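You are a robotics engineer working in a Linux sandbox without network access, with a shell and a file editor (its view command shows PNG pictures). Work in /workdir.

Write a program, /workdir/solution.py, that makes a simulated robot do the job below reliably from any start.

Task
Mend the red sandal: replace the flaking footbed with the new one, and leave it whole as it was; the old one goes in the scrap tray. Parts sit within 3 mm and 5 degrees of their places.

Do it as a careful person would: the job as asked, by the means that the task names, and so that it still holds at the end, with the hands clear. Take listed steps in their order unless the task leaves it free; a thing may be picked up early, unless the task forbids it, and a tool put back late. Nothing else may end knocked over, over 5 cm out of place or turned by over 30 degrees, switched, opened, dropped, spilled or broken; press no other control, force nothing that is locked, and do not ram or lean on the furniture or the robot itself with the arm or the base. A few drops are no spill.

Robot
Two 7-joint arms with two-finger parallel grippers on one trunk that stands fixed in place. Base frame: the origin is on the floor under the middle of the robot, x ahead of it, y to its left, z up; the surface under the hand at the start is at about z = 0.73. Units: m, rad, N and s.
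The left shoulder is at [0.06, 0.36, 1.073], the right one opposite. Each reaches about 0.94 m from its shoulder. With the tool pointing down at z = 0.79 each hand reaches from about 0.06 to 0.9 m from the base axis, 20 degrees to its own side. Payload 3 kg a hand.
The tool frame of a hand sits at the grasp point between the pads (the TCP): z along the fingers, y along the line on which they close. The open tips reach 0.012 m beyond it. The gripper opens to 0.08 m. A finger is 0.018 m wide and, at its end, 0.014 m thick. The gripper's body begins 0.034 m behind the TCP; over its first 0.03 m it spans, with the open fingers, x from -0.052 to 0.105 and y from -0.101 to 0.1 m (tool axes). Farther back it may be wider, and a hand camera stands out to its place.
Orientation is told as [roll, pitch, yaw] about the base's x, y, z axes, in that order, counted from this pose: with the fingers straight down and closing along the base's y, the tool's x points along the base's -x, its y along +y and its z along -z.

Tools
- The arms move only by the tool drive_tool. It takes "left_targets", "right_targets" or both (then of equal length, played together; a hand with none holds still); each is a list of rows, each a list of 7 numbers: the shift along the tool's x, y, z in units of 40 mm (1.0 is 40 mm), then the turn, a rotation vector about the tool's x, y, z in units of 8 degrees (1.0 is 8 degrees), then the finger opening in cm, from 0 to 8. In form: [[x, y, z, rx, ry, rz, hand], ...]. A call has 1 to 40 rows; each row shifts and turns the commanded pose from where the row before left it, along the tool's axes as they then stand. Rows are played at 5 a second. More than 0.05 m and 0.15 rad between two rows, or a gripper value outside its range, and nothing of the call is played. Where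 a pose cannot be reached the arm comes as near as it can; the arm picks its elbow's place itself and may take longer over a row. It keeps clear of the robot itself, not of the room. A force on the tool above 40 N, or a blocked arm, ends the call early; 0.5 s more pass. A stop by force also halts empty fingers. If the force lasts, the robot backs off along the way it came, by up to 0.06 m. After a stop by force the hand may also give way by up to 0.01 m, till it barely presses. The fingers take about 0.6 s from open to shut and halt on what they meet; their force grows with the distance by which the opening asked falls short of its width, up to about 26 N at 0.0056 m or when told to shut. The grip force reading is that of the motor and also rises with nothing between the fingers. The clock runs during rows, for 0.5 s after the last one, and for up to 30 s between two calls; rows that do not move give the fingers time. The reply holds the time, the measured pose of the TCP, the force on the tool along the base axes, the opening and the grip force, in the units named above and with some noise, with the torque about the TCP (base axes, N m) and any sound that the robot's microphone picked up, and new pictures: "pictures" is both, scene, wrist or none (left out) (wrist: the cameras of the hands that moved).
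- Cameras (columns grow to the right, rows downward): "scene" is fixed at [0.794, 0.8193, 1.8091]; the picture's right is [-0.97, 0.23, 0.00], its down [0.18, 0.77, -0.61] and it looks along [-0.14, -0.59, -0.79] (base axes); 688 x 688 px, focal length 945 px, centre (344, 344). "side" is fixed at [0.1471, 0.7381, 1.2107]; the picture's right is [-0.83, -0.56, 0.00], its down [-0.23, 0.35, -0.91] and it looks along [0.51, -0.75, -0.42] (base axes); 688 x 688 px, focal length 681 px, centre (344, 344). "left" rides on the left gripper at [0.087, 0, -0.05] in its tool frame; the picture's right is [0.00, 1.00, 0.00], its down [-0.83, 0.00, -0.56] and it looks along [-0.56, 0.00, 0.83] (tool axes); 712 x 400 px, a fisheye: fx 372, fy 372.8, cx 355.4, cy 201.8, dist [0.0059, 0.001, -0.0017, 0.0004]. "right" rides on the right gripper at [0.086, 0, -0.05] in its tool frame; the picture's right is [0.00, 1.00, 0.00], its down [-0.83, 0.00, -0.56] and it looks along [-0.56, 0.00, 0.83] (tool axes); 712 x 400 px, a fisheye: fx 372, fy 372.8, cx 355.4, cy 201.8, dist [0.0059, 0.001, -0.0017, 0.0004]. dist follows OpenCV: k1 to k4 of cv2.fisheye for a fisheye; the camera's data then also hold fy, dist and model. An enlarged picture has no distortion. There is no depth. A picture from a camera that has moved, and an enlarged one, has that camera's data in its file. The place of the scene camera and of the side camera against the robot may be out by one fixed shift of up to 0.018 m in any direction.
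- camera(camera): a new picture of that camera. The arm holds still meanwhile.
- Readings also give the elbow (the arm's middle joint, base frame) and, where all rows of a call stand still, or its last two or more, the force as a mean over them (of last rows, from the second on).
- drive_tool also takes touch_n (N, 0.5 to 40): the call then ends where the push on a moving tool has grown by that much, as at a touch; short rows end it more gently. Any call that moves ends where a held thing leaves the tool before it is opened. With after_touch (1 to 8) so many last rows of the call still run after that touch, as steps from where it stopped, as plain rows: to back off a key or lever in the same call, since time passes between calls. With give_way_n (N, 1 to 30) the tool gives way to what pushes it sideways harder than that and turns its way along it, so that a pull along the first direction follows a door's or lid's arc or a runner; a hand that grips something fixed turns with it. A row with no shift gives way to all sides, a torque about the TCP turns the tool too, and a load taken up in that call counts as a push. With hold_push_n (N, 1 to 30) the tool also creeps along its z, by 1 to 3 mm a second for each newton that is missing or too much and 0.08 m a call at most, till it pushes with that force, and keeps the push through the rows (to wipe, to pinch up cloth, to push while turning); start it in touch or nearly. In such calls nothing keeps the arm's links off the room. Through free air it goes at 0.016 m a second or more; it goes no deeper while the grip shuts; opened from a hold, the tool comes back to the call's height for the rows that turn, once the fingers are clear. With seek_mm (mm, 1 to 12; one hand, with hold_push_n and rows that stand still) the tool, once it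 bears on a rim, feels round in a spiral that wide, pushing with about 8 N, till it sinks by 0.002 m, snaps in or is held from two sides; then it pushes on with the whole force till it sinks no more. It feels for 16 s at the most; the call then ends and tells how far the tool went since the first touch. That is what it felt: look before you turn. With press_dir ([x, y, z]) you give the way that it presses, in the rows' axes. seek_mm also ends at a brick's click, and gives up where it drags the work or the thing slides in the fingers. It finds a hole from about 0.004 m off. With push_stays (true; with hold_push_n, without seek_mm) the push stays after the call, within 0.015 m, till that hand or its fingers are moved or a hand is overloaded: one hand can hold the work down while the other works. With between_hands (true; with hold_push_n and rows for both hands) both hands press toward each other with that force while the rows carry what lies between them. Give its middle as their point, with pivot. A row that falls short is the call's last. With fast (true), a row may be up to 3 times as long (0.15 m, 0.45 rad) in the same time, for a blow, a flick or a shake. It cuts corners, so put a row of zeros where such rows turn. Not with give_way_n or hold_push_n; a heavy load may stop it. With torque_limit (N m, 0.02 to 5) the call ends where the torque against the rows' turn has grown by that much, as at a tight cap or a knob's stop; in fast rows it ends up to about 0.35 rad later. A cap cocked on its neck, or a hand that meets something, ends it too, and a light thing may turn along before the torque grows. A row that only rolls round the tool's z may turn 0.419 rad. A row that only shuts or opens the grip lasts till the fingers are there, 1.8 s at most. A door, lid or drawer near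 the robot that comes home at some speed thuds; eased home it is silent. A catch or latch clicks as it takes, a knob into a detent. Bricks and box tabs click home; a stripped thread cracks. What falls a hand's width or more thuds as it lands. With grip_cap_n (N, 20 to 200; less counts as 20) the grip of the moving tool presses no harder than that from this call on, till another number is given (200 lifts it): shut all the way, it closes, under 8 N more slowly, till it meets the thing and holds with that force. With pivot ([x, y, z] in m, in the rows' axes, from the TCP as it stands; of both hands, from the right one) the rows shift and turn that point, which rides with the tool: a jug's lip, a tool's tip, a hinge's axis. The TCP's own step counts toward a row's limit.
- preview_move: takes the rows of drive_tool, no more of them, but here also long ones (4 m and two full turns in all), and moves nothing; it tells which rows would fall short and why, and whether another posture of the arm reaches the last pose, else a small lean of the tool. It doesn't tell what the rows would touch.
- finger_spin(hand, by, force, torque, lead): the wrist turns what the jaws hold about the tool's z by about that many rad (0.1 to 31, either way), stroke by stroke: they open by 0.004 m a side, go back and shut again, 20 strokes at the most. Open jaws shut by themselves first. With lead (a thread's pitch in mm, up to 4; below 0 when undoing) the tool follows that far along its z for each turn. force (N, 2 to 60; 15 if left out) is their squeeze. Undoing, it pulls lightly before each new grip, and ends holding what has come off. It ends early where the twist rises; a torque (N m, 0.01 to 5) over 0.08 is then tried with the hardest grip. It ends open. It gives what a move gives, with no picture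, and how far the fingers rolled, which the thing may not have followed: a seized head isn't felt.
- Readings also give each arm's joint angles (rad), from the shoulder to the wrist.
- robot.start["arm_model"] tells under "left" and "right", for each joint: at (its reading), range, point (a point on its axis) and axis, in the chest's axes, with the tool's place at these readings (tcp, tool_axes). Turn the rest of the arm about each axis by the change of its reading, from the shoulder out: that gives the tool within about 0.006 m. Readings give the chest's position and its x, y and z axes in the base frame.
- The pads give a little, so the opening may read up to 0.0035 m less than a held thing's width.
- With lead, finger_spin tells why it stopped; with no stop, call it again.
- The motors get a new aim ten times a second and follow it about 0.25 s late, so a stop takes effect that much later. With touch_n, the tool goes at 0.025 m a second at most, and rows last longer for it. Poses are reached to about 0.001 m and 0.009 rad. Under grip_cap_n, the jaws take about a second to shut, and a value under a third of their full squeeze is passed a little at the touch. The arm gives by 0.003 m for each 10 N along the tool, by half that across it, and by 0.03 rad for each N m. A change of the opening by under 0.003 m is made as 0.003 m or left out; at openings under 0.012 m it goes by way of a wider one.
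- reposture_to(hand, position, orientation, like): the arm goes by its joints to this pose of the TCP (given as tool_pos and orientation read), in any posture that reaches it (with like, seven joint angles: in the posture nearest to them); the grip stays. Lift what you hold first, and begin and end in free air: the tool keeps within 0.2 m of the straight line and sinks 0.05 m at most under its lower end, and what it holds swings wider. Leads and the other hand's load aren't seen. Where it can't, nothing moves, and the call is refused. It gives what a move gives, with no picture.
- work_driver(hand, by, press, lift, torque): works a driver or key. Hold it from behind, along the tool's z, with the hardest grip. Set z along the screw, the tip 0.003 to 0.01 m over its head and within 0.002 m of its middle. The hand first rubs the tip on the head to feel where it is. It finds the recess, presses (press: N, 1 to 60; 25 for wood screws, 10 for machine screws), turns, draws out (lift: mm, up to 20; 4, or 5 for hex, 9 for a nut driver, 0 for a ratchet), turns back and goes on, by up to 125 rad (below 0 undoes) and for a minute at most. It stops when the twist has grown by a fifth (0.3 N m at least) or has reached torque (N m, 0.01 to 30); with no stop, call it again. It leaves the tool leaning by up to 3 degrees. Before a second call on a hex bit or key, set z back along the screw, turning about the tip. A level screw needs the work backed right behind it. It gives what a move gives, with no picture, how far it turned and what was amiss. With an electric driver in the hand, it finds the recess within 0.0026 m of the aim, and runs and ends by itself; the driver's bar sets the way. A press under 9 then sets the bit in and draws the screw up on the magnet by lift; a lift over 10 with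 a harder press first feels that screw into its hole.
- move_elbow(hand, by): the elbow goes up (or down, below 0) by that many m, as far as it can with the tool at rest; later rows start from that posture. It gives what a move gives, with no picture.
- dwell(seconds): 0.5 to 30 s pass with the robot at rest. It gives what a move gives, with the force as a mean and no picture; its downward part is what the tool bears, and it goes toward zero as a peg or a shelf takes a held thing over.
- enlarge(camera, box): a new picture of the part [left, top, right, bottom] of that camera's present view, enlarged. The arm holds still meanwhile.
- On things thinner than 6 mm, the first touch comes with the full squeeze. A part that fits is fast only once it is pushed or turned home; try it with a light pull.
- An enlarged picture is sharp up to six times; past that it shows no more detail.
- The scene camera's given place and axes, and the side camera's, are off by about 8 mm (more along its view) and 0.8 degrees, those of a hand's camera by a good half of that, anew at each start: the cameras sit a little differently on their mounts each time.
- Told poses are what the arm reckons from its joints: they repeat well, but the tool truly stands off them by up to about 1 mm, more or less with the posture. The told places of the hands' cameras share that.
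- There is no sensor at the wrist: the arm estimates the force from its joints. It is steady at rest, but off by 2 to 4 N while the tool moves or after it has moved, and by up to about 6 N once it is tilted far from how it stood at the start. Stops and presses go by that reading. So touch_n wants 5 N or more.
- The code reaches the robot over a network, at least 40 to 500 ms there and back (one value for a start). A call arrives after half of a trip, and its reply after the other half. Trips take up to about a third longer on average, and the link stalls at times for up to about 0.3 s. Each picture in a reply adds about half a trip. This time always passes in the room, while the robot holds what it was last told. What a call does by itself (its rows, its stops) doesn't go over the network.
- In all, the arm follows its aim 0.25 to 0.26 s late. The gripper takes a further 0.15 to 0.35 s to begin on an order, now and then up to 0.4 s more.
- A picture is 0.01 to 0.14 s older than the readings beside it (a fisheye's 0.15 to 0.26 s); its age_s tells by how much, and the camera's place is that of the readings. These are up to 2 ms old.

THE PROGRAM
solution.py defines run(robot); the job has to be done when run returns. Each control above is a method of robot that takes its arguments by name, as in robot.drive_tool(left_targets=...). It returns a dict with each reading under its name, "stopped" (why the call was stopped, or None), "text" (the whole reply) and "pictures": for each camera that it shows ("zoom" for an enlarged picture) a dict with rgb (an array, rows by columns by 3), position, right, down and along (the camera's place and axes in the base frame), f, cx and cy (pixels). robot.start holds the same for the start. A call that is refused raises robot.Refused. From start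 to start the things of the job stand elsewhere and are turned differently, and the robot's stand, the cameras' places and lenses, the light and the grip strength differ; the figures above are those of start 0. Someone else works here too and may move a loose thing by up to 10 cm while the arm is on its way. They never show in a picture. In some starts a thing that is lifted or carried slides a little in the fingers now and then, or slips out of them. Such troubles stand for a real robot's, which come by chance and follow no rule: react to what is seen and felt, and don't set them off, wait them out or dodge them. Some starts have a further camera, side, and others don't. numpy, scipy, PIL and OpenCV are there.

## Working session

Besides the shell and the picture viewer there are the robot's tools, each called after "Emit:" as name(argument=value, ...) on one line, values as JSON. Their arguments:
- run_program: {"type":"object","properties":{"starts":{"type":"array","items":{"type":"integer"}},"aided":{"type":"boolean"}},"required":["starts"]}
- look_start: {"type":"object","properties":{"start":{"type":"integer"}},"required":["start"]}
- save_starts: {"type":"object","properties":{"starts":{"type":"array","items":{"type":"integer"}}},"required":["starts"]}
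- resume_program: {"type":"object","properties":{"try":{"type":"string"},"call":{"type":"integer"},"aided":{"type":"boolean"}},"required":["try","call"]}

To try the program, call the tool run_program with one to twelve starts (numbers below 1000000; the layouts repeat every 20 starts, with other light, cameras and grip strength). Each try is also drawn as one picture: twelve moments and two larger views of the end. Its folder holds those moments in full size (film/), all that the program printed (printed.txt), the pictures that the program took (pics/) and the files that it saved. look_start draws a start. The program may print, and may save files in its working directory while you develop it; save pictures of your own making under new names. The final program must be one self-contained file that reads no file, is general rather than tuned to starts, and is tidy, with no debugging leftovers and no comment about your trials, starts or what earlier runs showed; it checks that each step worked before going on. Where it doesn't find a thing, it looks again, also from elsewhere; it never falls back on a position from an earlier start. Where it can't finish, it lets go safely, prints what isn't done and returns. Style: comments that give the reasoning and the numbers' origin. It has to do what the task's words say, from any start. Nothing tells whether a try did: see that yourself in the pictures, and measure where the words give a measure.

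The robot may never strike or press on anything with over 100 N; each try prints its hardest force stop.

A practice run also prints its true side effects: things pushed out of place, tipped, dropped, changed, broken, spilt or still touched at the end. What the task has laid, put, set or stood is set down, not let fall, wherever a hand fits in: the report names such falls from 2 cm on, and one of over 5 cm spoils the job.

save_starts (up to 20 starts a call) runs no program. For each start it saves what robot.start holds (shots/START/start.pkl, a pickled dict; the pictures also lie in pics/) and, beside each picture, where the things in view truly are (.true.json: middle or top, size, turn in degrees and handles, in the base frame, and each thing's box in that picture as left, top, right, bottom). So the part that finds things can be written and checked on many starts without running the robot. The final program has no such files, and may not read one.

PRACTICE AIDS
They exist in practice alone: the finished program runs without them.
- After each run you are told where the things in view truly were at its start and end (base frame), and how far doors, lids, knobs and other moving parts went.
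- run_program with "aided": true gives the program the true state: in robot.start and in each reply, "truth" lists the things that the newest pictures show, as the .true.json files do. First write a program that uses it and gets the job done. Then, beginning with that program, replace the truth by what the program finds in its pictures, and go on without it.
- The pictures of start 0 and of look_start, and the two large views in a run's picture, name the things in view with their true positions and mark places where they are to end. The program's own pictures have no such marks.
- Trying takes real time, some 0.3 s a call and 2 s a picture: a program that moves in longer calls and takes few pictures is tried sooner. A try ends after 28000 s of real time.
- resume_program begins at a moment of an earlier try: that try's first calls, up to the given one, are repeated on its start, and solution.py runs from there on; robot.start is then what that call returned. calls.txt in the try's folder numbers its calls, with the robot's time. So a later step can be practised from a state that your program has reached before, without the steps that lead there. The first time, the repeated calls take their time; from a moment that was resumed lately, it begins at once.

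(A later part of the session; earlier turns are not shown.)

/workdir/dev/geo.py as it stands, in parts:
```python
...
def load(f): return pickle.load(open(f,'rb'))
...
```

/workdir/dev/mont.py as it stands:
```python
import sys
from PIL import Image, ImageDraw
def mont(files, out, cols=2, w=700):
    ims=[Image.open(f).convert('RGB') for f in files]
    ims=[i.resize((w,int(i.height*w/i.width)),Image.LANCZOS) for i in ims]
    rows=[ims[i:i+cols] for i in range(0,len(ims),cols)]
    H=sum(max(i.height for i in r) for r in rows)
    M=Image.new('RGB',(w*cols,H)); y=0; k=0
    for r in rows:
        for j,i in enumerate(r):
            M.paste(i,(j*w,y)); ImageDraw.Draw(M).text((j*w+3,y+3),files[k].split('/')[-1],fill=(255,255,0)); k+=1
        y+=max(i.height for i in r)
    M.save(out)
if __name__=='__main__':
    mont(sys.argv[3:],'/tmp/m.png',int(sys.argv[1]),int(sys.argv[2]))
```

View /tmp/m.png

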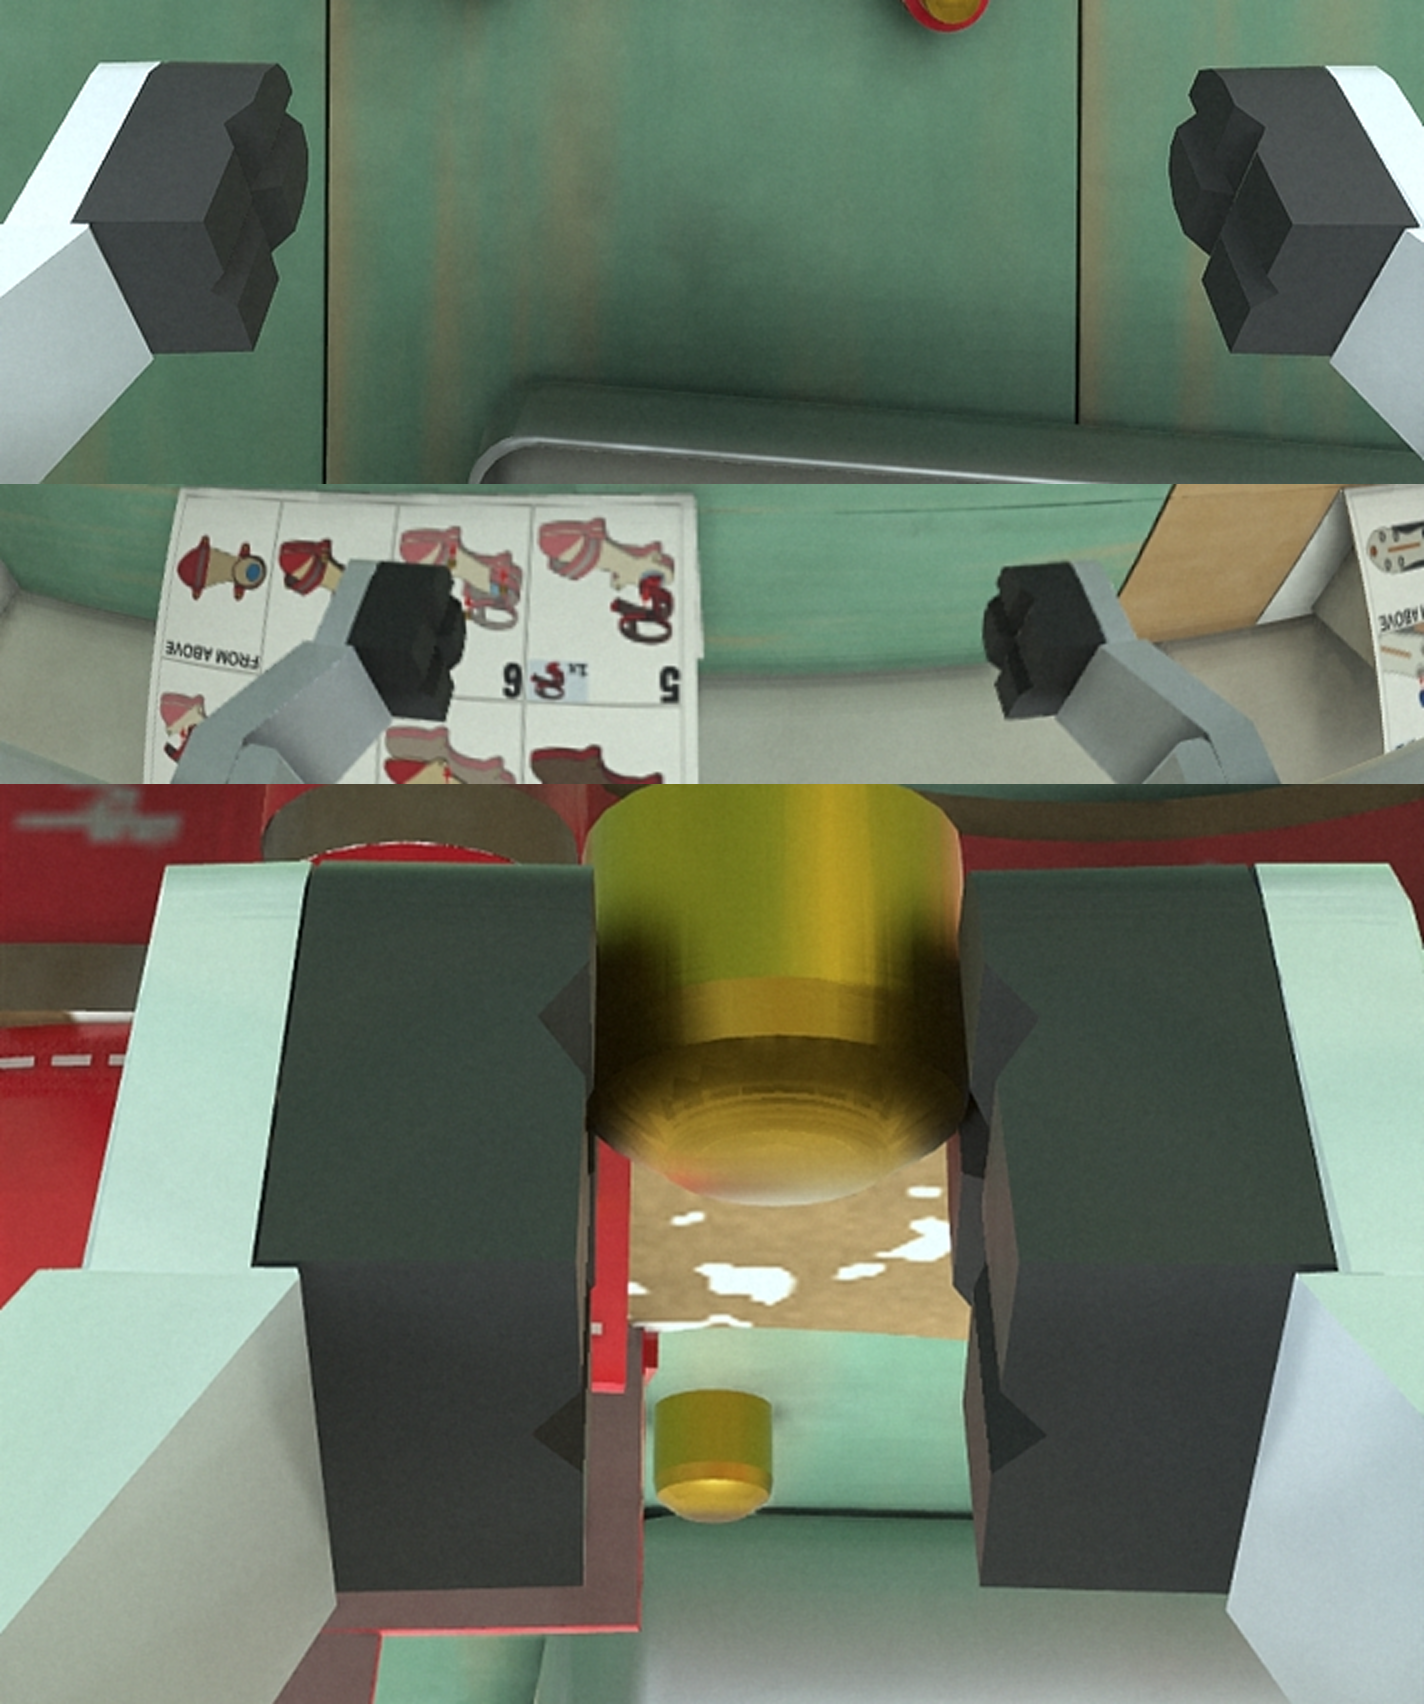

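```bash
cd /workdir; cat > dev/stat1.py <<'EOF'
import sys,json,pickle; sys.path.insert(0,'dev')
from geo import *
for s in range(20):
    st=pickle.load(open(f'shots/{s}/start.pkl','rb'))
    tr={}
    for f in glob.glob(f'shots/{s}/pics/*.true.json'):
        for t in json.load(open(f))['things']:
            if 'centre' in t: tr[t['name']]=t
    o=f'{s:2d} '
    for n in ['red sandal sole','new footbed','scrap tray','leaflet']:
        o+=' %s'%( '(%.2f,%.2f,%.3f,%4d)'%(*tr[n]['centre'][:2],tr[n]['foot_top_z'][0],tr[n]['yaw']) if n in tr else '-'*22)
    for cam in ['left','right']:
        im=cv2.blur(st['pictures'][cam]['rgb'].astype(np.float32),(5,5))[:250]+8
        a=np.log(im[...,0]/im[...,1]); b=np.log(im[...,2]/im[...,1]); m=(a<-0.15)&(b<0)
        o+='  %s a%.2f b%.2f G%3d'%(cam[0],np.median(a[m]),np.median(b[m]),np.median(im[...,1][m]))
    print(o, [n for n in tr if n not in ('red sandal sole','new footbed','scrap tray','leaflet','heel pad','toe strap','ankle strap','brass cap','flaking footbed')])
EOF
python3 dev/stat1.py; python3 dev/mont.py 5 360 shots/{0..19}/pics/000_left.png shots/{0..19}/pics/000_right.png
```

```text
 0  (0.61,0.07,0.730, -92) (0.62,0.34,0.746,   0) (0.58,-0.20,0.730, -95) ----------------------  l a-0.28 b-0.17 G153  r a-0.17 b-0.25 G124 []
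 1  (0.61,-0.07,0.730,-103) (0.67,0.19,0.746,   0) (0.64,-0.39,0.730,-103) ----------------------  l a-0.22 b-0.20 G178  r a-0.22 b-0.24 G 77 []
 2  (0.61,0.11,0.730,-121) (0.67,0.34,0.746,   0) (0.58,-0.23,0.730, -78) (0.91,0.03,0.730, -94)  l a-0.18 b-0.19 G174  r a-0.19 b-0.21 G113 []
 3  (0.67,0.09,0.730, -90) (0.67,0.34,0.746,   0) (0.67,-0.25,0.730, -79) ----------------------  l a-0.16 b-0.22 G163  r a-0.16 b-0.24 G 91 []
 4  (0.55,-0.09,0.730, -63) (0.62,0.24,0.746,   0) (0.67,-0.36,0.730, -87) (0.87,0.04,0.730, -89)  l a-0.20 b-0.20 G156  r a-0.25 b-0.19 G124 []
 5  (0.69,-0.04,0.730, -55) (0.82,0.29,0.746,   0) (0.81,-0.32,0.730, -97) ----------------------  l a-0.17 b-0.24 G162  r a-0.16 b-0.25 G117 []
 6  (0.50,0.03,0.730, -95) (0.62,0.34,0.746,   0) (0.61,-0.25,0.730,-101) (0.88,0.11,0.730, -85)  l a-0.18 b-0.28 G142  r a-0.17 b-0.29 G112 []
 7  (0.55,-0.10,0.730,-127) (0.62,0.19,0.746,   0) (0.56,-0.37,0.730, -86) ----------------------  l a-0.27 b-0.13 G168  r a-0.26 b-0.15 G141 []
 8  (0.44,0.11,0.730, -47) (0.62,0.34,0.746,   0) (0.54,-0.23,0.730, -73) ----------------------  l a-0.23 b-0.16 G179  r a-0.20 b-0.16 G188 []
 9  (0.55,0.01,0.730, -55) (0.67,0.24,0.746,   0) (0.61,-0.34,0.730,-103) (0.93,0.04,0.730, -92)  l a-0.18 b-0.20 G140  r a-0.20 b-0.19 G126 []
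10  (0.51,0.05,0.730,-112) (0.62,0.34,0.746,   0) (0.62,-0.22,0.730, -95) (0.88,0.13,0.730, -90)  l a-0.20 b-0.20 G174  r a-0.22 b-0.20 G151 []
11  (0.47,-0.03,0.730,-140) (0.62,0.29,0.746,   0) (0.58,-0.31,0.730, -89) (0.87,0.09,0.730, -93)  l a-0.22 b-0.20 G143  r a-0.22 b-0.21 G143 []
12  (0.61,0.01,0.730,-124) (0.62,0.29,0.746,   0) (0.58,-0.30,0.730,-105) (0.88,0.05,0.730, -89)  l a-0.17 b-0.23 G133  r a-0.17 b-0.24 G127 []
13  (0.67,0.03,0.730, -61) (0.72,0.29,0.746,   0) (0.64,-0.26,0.730, -99) (0.97,0.15,0.730, -88)  l a-0.20 b-0.21 G142  r a-0.20 b-0.19 G162 []
14  (0.73,0.06,0.730,-141) (0.72,0.29,0.746,   0) (0.67,-0.26,0.730, -71) ----------------------  l a-0.22 b-0.17 G150  r a-0.19 b-0.22 G130 []
15  (0.59,0.09,0.730,-160) (0.72,0.29,0.746,   0) (0.67,-0.28,0.730, -76) ----------------------  l a-0.25 b-0.13 G177  r a-0.32 b-0.12 G175 []
16  (0.65,-0.01,0.730, -72) (0.72,0.24,0.746,   0) (0.73,-0.34,0.730, -91) ----------------------  l a-0.31 b-0.14 G213  r a-0.20 b-0.23 G111 []
17  (0.53,0.04,0.730,-110) (0.62,0.29,0.746,   0) (0.62,-0.31,0.730, -84) ----------------------  l a-0.22 b-0.25 G132  r a-0.21 b-0.20 G154 []
18  (0.53,0.06,0.730, -67) (0.62,0.34,0.746,   0) (0.59,-0.26,0.730,-110) (0.89,0.13,0.730, -91)  l a-0.18 b-0.19 G172  r a-0.17 b-0.22 G143 []
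19  (0.45,0.08,0.730,-110) (0.62,0.34,0.746,   0) (0.62,-0.26,0.730, -92) (0.86,0.08,0.730, -88)  l a-0.19 b-0.18 G174  r a-0.22 b-0.19 G123 []
```

View /tmp/m.png

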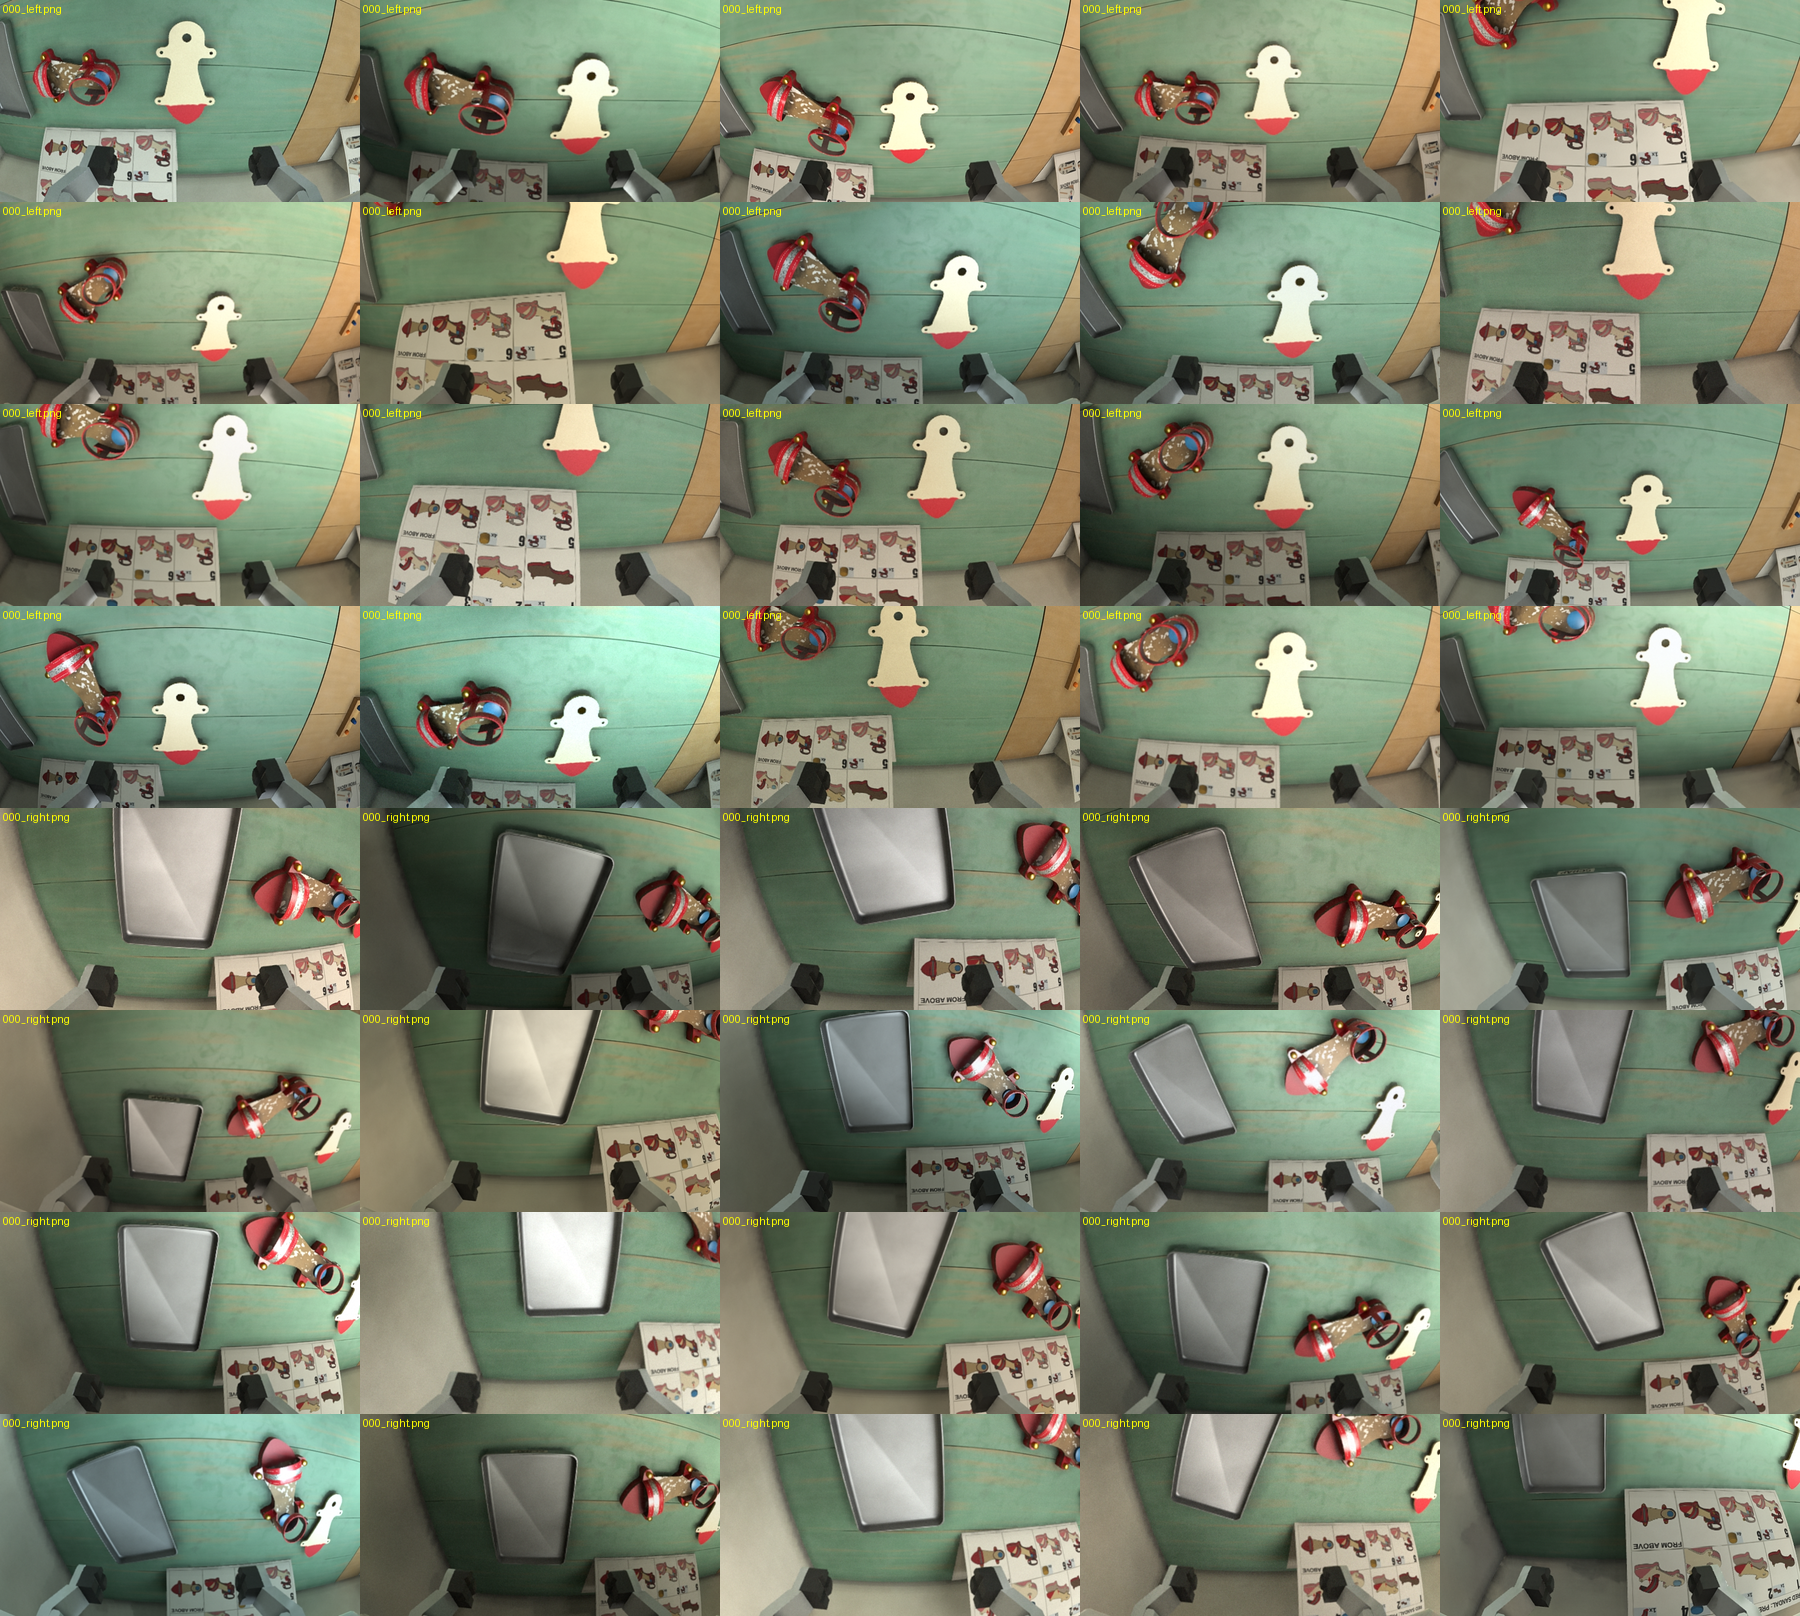

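```bash
mkdir -p /workdir/src; cd /workdir; cat > src/a_geom.py <<'EOF'
import cv2
import numpy as np
from scipy.spatial import Delaunay
from scipy.spatial.transform import Rotation

MM = 1e-3
DEG = np.pi / 180
UP = np.array([0.0, 0.0, 1.0])


# ---------------------------------------------------------------------------------------------
# Poses: 4 x 4 matrices, metres
# ---------------------------------------------------------------------------------------------

def shift(x=0.0, y=0.0, z=0.0):
    T = np.eye(4)
    T[:3, 3] = x, y, z
    return T


def turn(x=0.0, y=0.0, z=0.0):
    """Turn by a rotation vector."""
    T = np.eye(4)
    T[:3, :3] = Rotation.from_rotvec([x, y, z]).as_matrix()
    return T


def step(d):
    """Three shifts and a rotation vector as a pose."""
    return shift(*d[:3]) @ turn(*d[3:6])


def inv(T):
    return np.linalg.inv(T)


def apply(T, points):
    return np.asarray(points) @ T[:3, :3].T + T[:3, 3]


def unit(v):
    return v / np.maximum(np.linalg.norm(v, axis=-1, keepdims=True), 1e-12)


def wrap(angle, middle=0.0):
    return (angle - middle + np.pi) % (2 * np.pi) - np.pi + middle


def heading(T):
    return np.arctan2(T[1, 0], T[0, 0])


def lean(T):
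    """Angle between a pose's z axis and the vertical."""
    return np.arccos(np.clip(T[2, 2], -1, 1))


def distance(A, B):
    return np.linalg.norm(A[:3, 3] - B[:3, 3])


def angle(A, B):
    return Rotation.from_matrix(A[:3, :3].T @ B[:3, :3]).magnitude()


# ---------------------------------------------------------------------------------------------
# Meshes. A solid is (vertices in mm, triangles, a colour for each triangle).
# ---------------------------------------------------------------------------------------------

ANY, RED, CREAM, BROWN, BLUE, BRASS, GREY, DARK, WHITE = range(9)


def loft(rings, colours, closed=False):
    """Skin over cross-sections (sections x points x 3). The colours broadcast over
    (section, point); ends that do not join up are capped with fans."""
    rings = np.asarray(rings, float)
    n, m = rings.shape[:2]
    i, j = np.meshgrid(np.arange(n if closed else n - 1), np.arange(m), indexing='ij')
    a, b = i * m + j, i * m + (j + 1) % m
    c, d = (i + 1) % n * m + (j + 1) % m, (i + 1) % n * m + j
    faces = np.concatenate([np.stack([a, b, c], -1), np.stack([a, c, d], -1)]).reshape(-1, 3)
    colours = np.broadcast_to(colours, i.shape)
    paint = np.tile(colours.ravel(), 2)
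    vertices = rings.reshape(-1, 3)
    if not closed:
        k, last = np.arange(m), (n - 1) * m
        vertices = np.vstack([vertices, rings[0].mean(0), rings[-1].mean(0)])
        faces = np.vstack([faces, np.c_[(k + 1) % m, k, np.full(m, n * m)],
                           np.c_[last + k, last + (k + 1) % m, np.full(m, n * m + 1)]])
        paint = np.r_[paint, np.full(m, colours[0, 0]), np.full(m, colours[-1, 0])]
    return vertices, faces, paint


def circle(x, y, radius, n=20):
    a = np.arange(n) * 2 * np.pi / n
    return np.c_[x + radius * np.cos(a), y + radius * np.sin(a)]


def level(outline, z):
    return np.c_[outline, np.full(len(outline), z)]


def lathe(profile, colour, x=0.0, y=0.0, n=24):
    """Round solid from (radius, height) pairs."""
    return loft([level(circle(x, y, r, n), z) for r, z in profile], colour)


def block(x, y, z, colour):
    outline = [(x[0], y[0]), (x[1], y[0]), (x[1], y[1]), (x[0], y[1])]
    return loft([level(outline, z[0]), level(outline, z[1])], colour)


def plate(outline, holes, z, top, side):
    """Flat solid with holes between two heights; all outlines run anticlockwise."""
    loops = [np.asarray(outline, float)] + [hole[::-1] for hole in holes]
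    points = np.vstack(loops)
    n = len(points)
    triangles = Delaunay(points).simplices
    contours = [loop.astype(np.float32) for loop in loops]
    inside = [sum(cv2.pointPolygonTest(c, tuple(middle), False) > 0 for c in contours) == 1
              for middle in points[triangles].mean(1)]
    triangles = triangles[inside]
    first = np.cumsum([0] + [len(loop) for loop in loops])
    a = np.arange(n)
    b = np.concatenate([np.roll(a[lo:hi], -1) for lo, hi in zip(first, first[1:])])
    faces = np.vstack([triangles + n, triangles[:, ::-1], np.c_[a, b, b + n], np.c_[a, b + n, a + n]])
    paint = np.r_[np.full(2 * len(triangles), top), np.full(2 * n, side)]
    return np.vstack([level(points, z[0]), level(points, z[1])]), faces, paint


def moved(solid, x=0.0, y=0.0, z=0.0):
    return (solid[0] + [x, y, z],) + solid[1:]


def mirrored(solid):
    return (solid[0] * [1, -1, 1],) + solid[1:]


class Mesh:
    """Solids joined into one rigid shape, with points along its edges (for fitting it to
    pictures) and over its skin (for the search by colour and for clearance)."""

    def __init__(self, solids, spacing):
        self.solids = solids
        vertices, faces, count = [], [], 0
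        for v, f, _ in solids:
            outward = np.linalg.det(v[f]).sum() > 0
            vertices.append(v * MM)
            faces.append((f if outward else f[:, ::-1]) + count)
            count += len(v)
        self.vertices, self.faces = np.vstack(vertices), np.vstack(faces)
        self.paint = np.concatenate([solid[2] for solid in solids])
        corners = self.vertices[self.faces]
        cross = np.cross(corners[:, 1] - corners[:, 0], corners[:, 2] - corners[:, 0])
        self.normals, self.middles = unit(cross), corners.mean(1)
        self.centre = (self.vertices.min(0) + self.vertices.max(0)) / 2
        self.radius = np.linalg.norm(self.vertices - self.centre, axis=1).max()
        self._sample_edges(spacing * MM)
        self._sample_skin(corners, np.linalg.norm(cross, axis=1))

    def _sample_edges(self, spacing):
        ends = np.sort(self.faces[:, [[0, 1], [1, 2], [2, 0]]].reshape(-1, 2), axis=1)
        order = np.lexsort(ends.T)
        twin = np.flatnonzero((ends[order[1:]] == ends[order[:-1]]).all(1))
        ends, sides = ends[order[twin]], np.c_[order[twin], order[twin + 1]] // 3
        bend = (self.normals[sides[:, 0]] * self.normals[sides[:, 1]]).sum(1)
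        painted = self.paint[sides[:, 0]] != self.paint[sides[:, 1]]
        keep = painted | (bend < np.cos(2 * DEG))
        ends, sides, painted = ends[keep], sides[keep], painted[keep]
        along = self.vertices[ends[:, 1]] - self.vertices[ends[:, 0]]
        length = np.linalg.norm(along, axis=1)
        count = np.ceil(length / spacing + 1e-9).astype(int)
        edge = np.repeat(np.arange(len(ends)), count)
        part = np.concatenate([(np.arange(k) + 0.5) / k for k in count])
        self.points = self.vertices[ends[edge, 0]] + part[:, None] * along[edge]
        self.tangents, self.sides = unit(along)[edge], sides[edge]
        self.lengths, self.painted = (length / count)[edge], painted[edge]
        self.dev = ends[edge], part

    def _sample_skin(self, corners, areas, n=1500):
        random = np.random.default_rng(0)
        self.skin_faces = random.choice(len(areas), n, p=areas / areas.sum())
        self.skin = np.einsum('nk,nkj->nj', random.dirichlet([1, 1, 1], n), corners[self.skin_faces])


def hidden(points, triangles):
    """Which points, in a camera's frame, lie more than 0.7 mm behind one of the triangles."""
    a, b, c = triangles[:, 0], triangles[:, 1], triangles[:, 2]
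    normal = np.cross(b - a, c - a)
    offset = (normal * a).sum(1)
    facing = offset < 0
    a, b, c, normal, offset = (v[facing] for v in (a, b, c, normal, offset))
    rays = unit(points)
    within = np.ones((len(points), len(a)), bool)
    for p, q in ((a, b), (b, c), (c, a)):
        within &= rays @ np.cross(p, q).T <= 0
    i, j = np.nonzero(within)
    depth = offset[j] / np.minimum((rays[i] * normal[j]).sum(1), -1e-20)
    covered = np.zeros(len(points), bool)
    covered[i[depth < np.linalg.norm(points[i], axis=1) - 0.7 * MM]] = True
    return covered
EOF
cat > src/c_view.py <<'EOF'
# ---------------------------------------------------------------------------------------------
# Pictures
# ---------------------------------------------------------------------------------------------

def ramp(value, low, high):
    return np.clip((value - low) / (high - low), 0, 1)


def pick_up(image, uv, outside=None):
    """Values of an image at a 2-D array of pixel places."""
    uv = uv.astype(np.float32)
    border = cv2.BORDER_REPLICATE if outside is None else cv2.BORDER_CONSTANT
    return cv2.remap(image, uv[..., 0], uv[..., 1], cv2.INTER_LINEAR, borderMode=border,
                     borderValue=outside or 0)


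class Camera:
    """What is learnt about one camera: how it really sits on its mount, and its colour cast."""

    def __init__(self):
        self.mount = np.eye(4)
        self.tint = None

    def learn_tint(self, redness, blueness):
        """The table fills most of a picture from above, so its hue is the commonest one."""
        count, a, b = np.histogram2d(redness.ravel(), blueness.ravel(), 50, [[-0.6, -0.05], [-0.6, 0.1]])
        i, j = np.unravel_index(cv2.GaussianBlur(count, (0, 0), 2).argmax(), count.shape)
        self.tint = a[i:i + 2].mean(), b[j:j + 2].mean()


class View:
    """One picture, with the pose and opening of the hand that took it."""

    def __init__(self, picture, camera, tool=None, gap=None):
        self.lens, self.camera, self.tool, self.gap = picture, camera, tool, gap
        self.rgb = picture['rgb'].astype(np.float32)
        axes = np.c_[picture['right'], picture['down'], picture['along']]
        self.told = shift(*picture['position']) @ turn(*Rotation.from_matrix(axes).as_rotvec())
        self._colours = None

    @property
    def pose(self):
        return self.told @ self.camera.mount

    def pixels(self, points):
        """Pixel places of points in the camera's frame."""
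        lens = self.lens
        x, y, z = points[..., 0], points[..., 1], points[..., 2]
        if lens.get('model') == 'fisheye':
            radius = np.maximum(np.hypot(x, y), 1e-9)
            theta = np.arctan2(radius, z)
            scale = theta * np.polyval(list(lens['dist'])[::-1] + [1], theta ** 2) / radius
        else:
            scale = 1 / np.maximum(z, 1e-6)
        return np.stack([lens['cx'] + lens['f'] * x * scale,
                         lens['cy'] + lens.get('fy', lens['f']) * y * scale], -1)

    def project(self, points):
        return self.pixels(apply(inv(self.pose), points))

    def shows(self, uv, margin=3):
        size = np.array(self.rgb.shape[1::-1])
        return ((uv > margin) & (uv < size - 1 - margin)).all(-1)

    def colour(self, paint):
        """How well each pixel suits a paint, from 0 to 1; ANY is whatever is not table.
        Hues are log ratios to green, counted from the table's, which takes out light and cast.
        Gloss bleaches leather and brass to white, so white counts half for those."""
        if self._colours is None:
            log = np.log(cv2.GaussianBlur(self.rgb, (0, 0), 0.8) + 8)
            a, b = log[..., 0] - log[..., 1], log[..., 2] - log[..., 1]
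            if self.camera.tint is None:
                self.camera.learn_tint(a, b)
            a, b = a - np.float32(self.camera.tint[0]), b - np.float32(self.camera.tint[1])
            light = log.max(-1)
            burnt = ramp(log.min(-1), np.log(215), np.log(245))
            thing = np.maximum.reduce([ramp(a, 0.10, 0.20), ramp(b, 0.20, 0.35), ramp(-b, 0.25, 0.45), burnt])
            pale = thing * ramp(a, 0.75, 0.5) * ramp(a, -0.15, 0) * ramp(b, -0.55, -0.35)
            white = pale * ramp(light, np.log(110), np.log(170))
            red = ramp(a, 0.35, 0.7) * ramp(b, -0.25, -0.05)
            brass = ramp(-b, 0.3, 0.6) * ramp(a, 1.2, 0.9)
            self._colours = {
                ANY: thing,
                RED: np.maximum(red, 0.5 * white),
                CREAM: white,
                BROWN: np.maximum(ramp(a, 0.15, 0.3) * ramp(a, 1.0, 0.7), white),
                BLUE: ramp(b, 0.25, 0.45) * ramp(a, 0.1, -0.1),
                BRASS: np.maximum(brass, 0.3 * white),
                GREY: pale * ramp(b, -0.02, 0.08),
                DARK: ramp(light, np.log(150), np.log(100)),
                WHITE: ramp(light, np.log(70), np.log(120)) * ramp(a, 0.75, 0.5)}
        return self._colours[paint].astype(np.float32)


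# ---------------------------------------------------------------------------------------------
# Fitting a mesh to the edges in pictures
# ---------------------------------------------------------------------------------------------

class Probes:
    """Short lines across the visible outlines and paint borders of a mesh in one view,
    and the picture's edges along each of them: their offsets (m) and strengths (0 to 1)."""

    def __init__(self, view, mesh, seen, covers, most=600):
        """seen is the mesh's pose in the camera's frame; covers are triangles in front of it."""
        eye = inv(seen)[:3, 3]
        front = ((eye - mesh.middles) * mesh.normals).sum(1)[mesh.sides] > 0
        index = np.flatnonzero((front[:, 0] != front[:, 1]) | (front[:, 0] & mesh.painted))
        index = index[view.shows(view.pixels(apply(seen, mesh.points[index])))]
        index = index[::len(index) // (2 * most) + 1]
        own = apply(seen, mesh.vertices)[mesh.faces]
        index = index[~hidden(apply(seen, mesh.points[index]), np.concatenate([own, covers]))]
        face = np.where(front[index, 0], mesh.sides[index, 0], mesh.sides[index, 1])
        self.view, self.index, self.points = view, index, mesh.points[index]
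        self.paint = mesh.paint[face]
        self.uv = view.pixels(apply(seen, self.points))
        along = view.pixels(apply(seen, self.points + 0.1 * MM * mesh.tangents[index])) - self.uv
        self.along = unit(along)
        self.metres = np.linalg.norm(self.points - eye, axis=1) / view.lens['f']
        self.weight = mesh.lengths[index] * np.minimum(np.linalg.norm(along, axis=1) * self.metres / (0.1 * MM), 1)
        across = self.along[:, ::-1] * [1, -1]
        inward = view.pixels(apply(seen, self.points + 0.02 * (mesh.middles[face] - self.points))) - self.uv
        self.across = across * np.where((across * inward).sum(1) > 0, -1, 1)[:, None]

    def offsets(self, seen):
        """How far another pose moves each point across its line."""
        return ((self.view.pixels(apply(seen, self.points)) - self.uv) * self.across).sum(1) * self.metres

    def read(self, reach, keep=8):
        """An edge is strong if it has contrast (6 grey levels a pixel is half strength, several
        times the grain) and the paint that belongs there lies just inside it."""
        if len(self.uv) == 0:
            return np.zeros((0, keep)), np.zeros((0, keep))
        half = int(np.clip(reach / np.median(self.metres), 5, 70)) + 3
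        line = self.uv[:, None] + np.arange(-half, half + 1)[:, None] * self.across[:, None]
        profile = sum(pick_up(self.view.rgb, line + k * self.along[:, None]) for k in (-1.5, 0, 1.5)) / 3
        slope = np.linalg.norm(gaussian_filter1d(profile, 0.9, axis=1, order=1, mode='nearest'), axis=2)
        before, here, after = slope[:, :-2], slope[:, 1:-1], slope[:, 2:]
        place = np.arange(1 - half, half) + 0.5 * (before - after) / np.minimum(before - 2 * here + after, -1e-6)
        suits = np.zeros_like(here)
        for paint in np.unique(self.paint):
            rows = self.paint == paint
            suits[rows] = pick_up(self.view.colour(paint), line[rows, 1:-1] - 2.2 * self.across[rows, None])
        strength = (here > before) * (here >= after) * here ** 2 / (here ** 2 + 36) * (0.2 + 0.8 * suits)
        best = np.argsort(-strength, axis=1)[:, :keep]
        return (np.take_along_axis(place, best, 1) * self.metres[:, None], np.take_along_axis(strength, best, 1))


def align(sightings, spread, rounds=3, guesses=1500):
    """Find the parameters that lay meshes on their edges in pictures.

    A sighting is (view, mesh, seen, covers), where seen(parameters) is the mesh's pose in the
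    camera's frame. spread is how far each parameter may be from zero (one standard deviation).
    Returns the parameters and the support: the share of the outline that lies on an edge."""
    spread = np.asarray(spread, float)
    n = len(spread)
    x, support = np.zeros(n), 0.0
    random = np.random.default_rng(0)
    for count in range(rounds):
        probes = [Probes(view, mesh, seen(x * spread), covers) for view, mesh, seen, covers in sightings]
        if sum(len(p.uv) for p in probes) < 12:
            return x * spread, 0.0
        slopes = np.vstack([np.stack([p.offsets(s[2]((x + 0.01 * e) * spread)) / 0.01 for e in np.eye(n)], 1)
                            for p, s in zip(probes, sightings)])
        swing = np.sqrt((slopes ** 2).sum(1).mean()) * 0.35 ** count
        places, strengths = map(np.vstack, zip(*[p.read(2.5 * swing + MM) for p in probes]))
        weight = np.concatenate([p.weight for p in probes])
        # Edges are good to 0.7 pixel, the meshes to 0.25 mm.
        blur = np.hypot(0.7 * np.concatenate([p.metres for p in probes]), 0.25 * MM)

        def matches(d, width, rows=slice(None)):
            miss = places[rows, :, None] - (slopes[rows] @ d.T)[:, None]
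            return strengths[rows, :, None] * np.exp(-0.5 * (miss / width[rows, None, None]) ** 2)

        # Random tries first, so that a stitch or a shadow nearby does not catch the outline.
        d, width = np.zeros(n), swing
        few = slice(None, None, len(weight) // 250 + 1)
        for scatter in (1.0, 0.4, 0.15) if count == 0 and guesses else ():
            tries = d + scatter * random.normal(size=(guesses, n)) * (np.arange(guesses) > 0)[:, None]
            width = 0.3 * scatter * swing
            score = weight[few] @ matches(tries, np.hypot(blur, width), few).max(1) / weight[few].sum()
            d = tries[np.argmax(score - 0.002 * (tries ** 2).sum(1))]
        # Then least squares on soft matches that tighten; 4 mm of outline count as one reading.
        for width in min(width, 0.5 * swing) * np.r_[0.7 ** np.arange(6), 0, 0, 0]:
            wide = np.hypot(blur, width)
            share = matches(d[None], 1.5 * wide)[..., 0]
            total = share.sum(1)
            trust = weight / (4 * MM) * total / (total + 0.2) / wide ** 2
            aim = (share * places).sum(1) / np.maximum(total, 1e-9)
            d = np.linalg.solve((slopes.T * trust) @ slopes + np.eye(n), slopes.T @ (trust * aim) - x)
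        x = x + d
        support = weight @ matches(d[None], 1.5 * blur).max(1)[:, 0] / weight.sum()
        align.dev = probes, places, strengths, slopes, d, blur, weight
    return x * spread, support
EOF
sed -i 's/^from scipy.spatial import Delaunay/from scipy.ndimage import gaussian_filter1d\nfrom scipy.spatial import Delaunay/' src/a_geom.py
python3 - <<'EOF'
import numpy as np, cv2
P=np.load('/workdir/dev/fb_outline.npy')*1000
A=cv2.approxPolyDP(P.astype(np.float32),0.22,True)[:,0]; print(len(A)); print(np.round(A.astype(float),1).tolist())
EOF
```

```text
136
[[122.3, 7.2], [121.6, 10.6], [119.2, 15.2], [112.1, 24.2], [112.0, 25.0], [113.7, 26.8], [113.7, 27.5], [112.5, 29.6], [112.0, 29.7], [111.3, 29.0], [111.3, 26.8], [110.8, 26.3], [109.9, 26.3], [98.9, 34.6], [91.8, 38.8], [85.3, 41.6], [79.9, 43.2], [73.3, 44.4], [70.1, 45.7], [67.8, 47.9], [66.1, 51.0], [65.5, 53.5], [65.1, 60.3], [63.7, 63.4], [61.8, 65.7], [60.0, 66.9], [57.5, 67.9], [54.4, 68.3], [51.9, 67.8], [49.4, 66.7], [47.6, 65.2], [46.0, 63.4], [44.6, 59.6], [44.2, 51.8], [43.6, 49.3], [41.9, 46.4], [39.1, 44.1], [25.9, 39.6], [9.7, 33.4], [1.3, 30.7], [-16.7, 25.6], [-26.2, 23.9], [-36.4, 24.1], [-43.0, 25.5], [-46.0, 27.3], [-47.9, 29.5], [-49.2, 33.2], [-49.6, 50.0], [-50.7, 53.7], [-53.0, 56.7], [-56.6, 58.8], [-60.4, 59.4], [-64.1, 58.6], [-67.1, 56.5], [-69.3, 53.6], [-70.4, 49.8], [-70.6, 43.8], [-71.0, 41.4], [-72.3, 38.4], [-74.7, 36.0], [-77.2, 34.7], [-79.0, 34.3], [-92.2, 34.1], [-98.9, 33.0], [-103.2, 31.3], [-106.8, 29.3], [-112.3, 24.9], [-117.1, 18.8], [-119.9, 13.3], [-121.3, 9.1], [-122.5, 2.4], [-122.4, -3.0], [-121.2, -9.7], [-119.7, -13.9], [-117.6, -18.1], [-113.1, -24.0], [-107.8, -28.7], [-103.0, -31.4], [-98.2, -33.2], [-91.6, -34.2], [-78.9, -34.3], [-75.8, -35.3], [-73.4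, -37.2], [-72.0, -39.0], [-71.0, -41.5], [-70.5, -50.0], [-69.4, -53.5], [-66.7, -56.9], [-63.7, -58.7], [-60.8, -59.4], [-57.8, -59.2], [-54.9, -58.0], [-52.6, -56.3], [-50.8, -54.0], [-49.9, -51.6], [-49.5, -48.6], [-49.4, -39.6], [-48.9, -37.1], [-48.1, -35.2], [-46.1, -32.9], [-43.1, -30.9], [-40.0, -30.2], [-36.4, -30.2], [-25.5, -31.7], [8.7, -39.1], [25.5, -43.1], [38.1, -45.5], [41.1, -47.6], [43.3, -50.5], [44.2, -53.5], [44.9, -60.8], [46.7, -64.3], [48.1, -65.9], [50.5, -67.3], [52.9, -68.1], [55.2, -68.4], [58.1, -67.8], [60.5, -66.7], [62.8, -64.9], [63.9, -63.1], [64.4, -60.6], [65.4, -58.4], [64.5, -56.6], [65.4, -54.2], [65.8, -48.1], [66.5, -46.3], [68.0, -43.9], [71.5, -41.3], [80.5, -38.2], [87.6, -34.8], [94.1, -30.4], [102.9, -23.1], [110.5, -15.3], [117.6, -6.2], [121.3, 0.8], [122.2, 4.3]]
```

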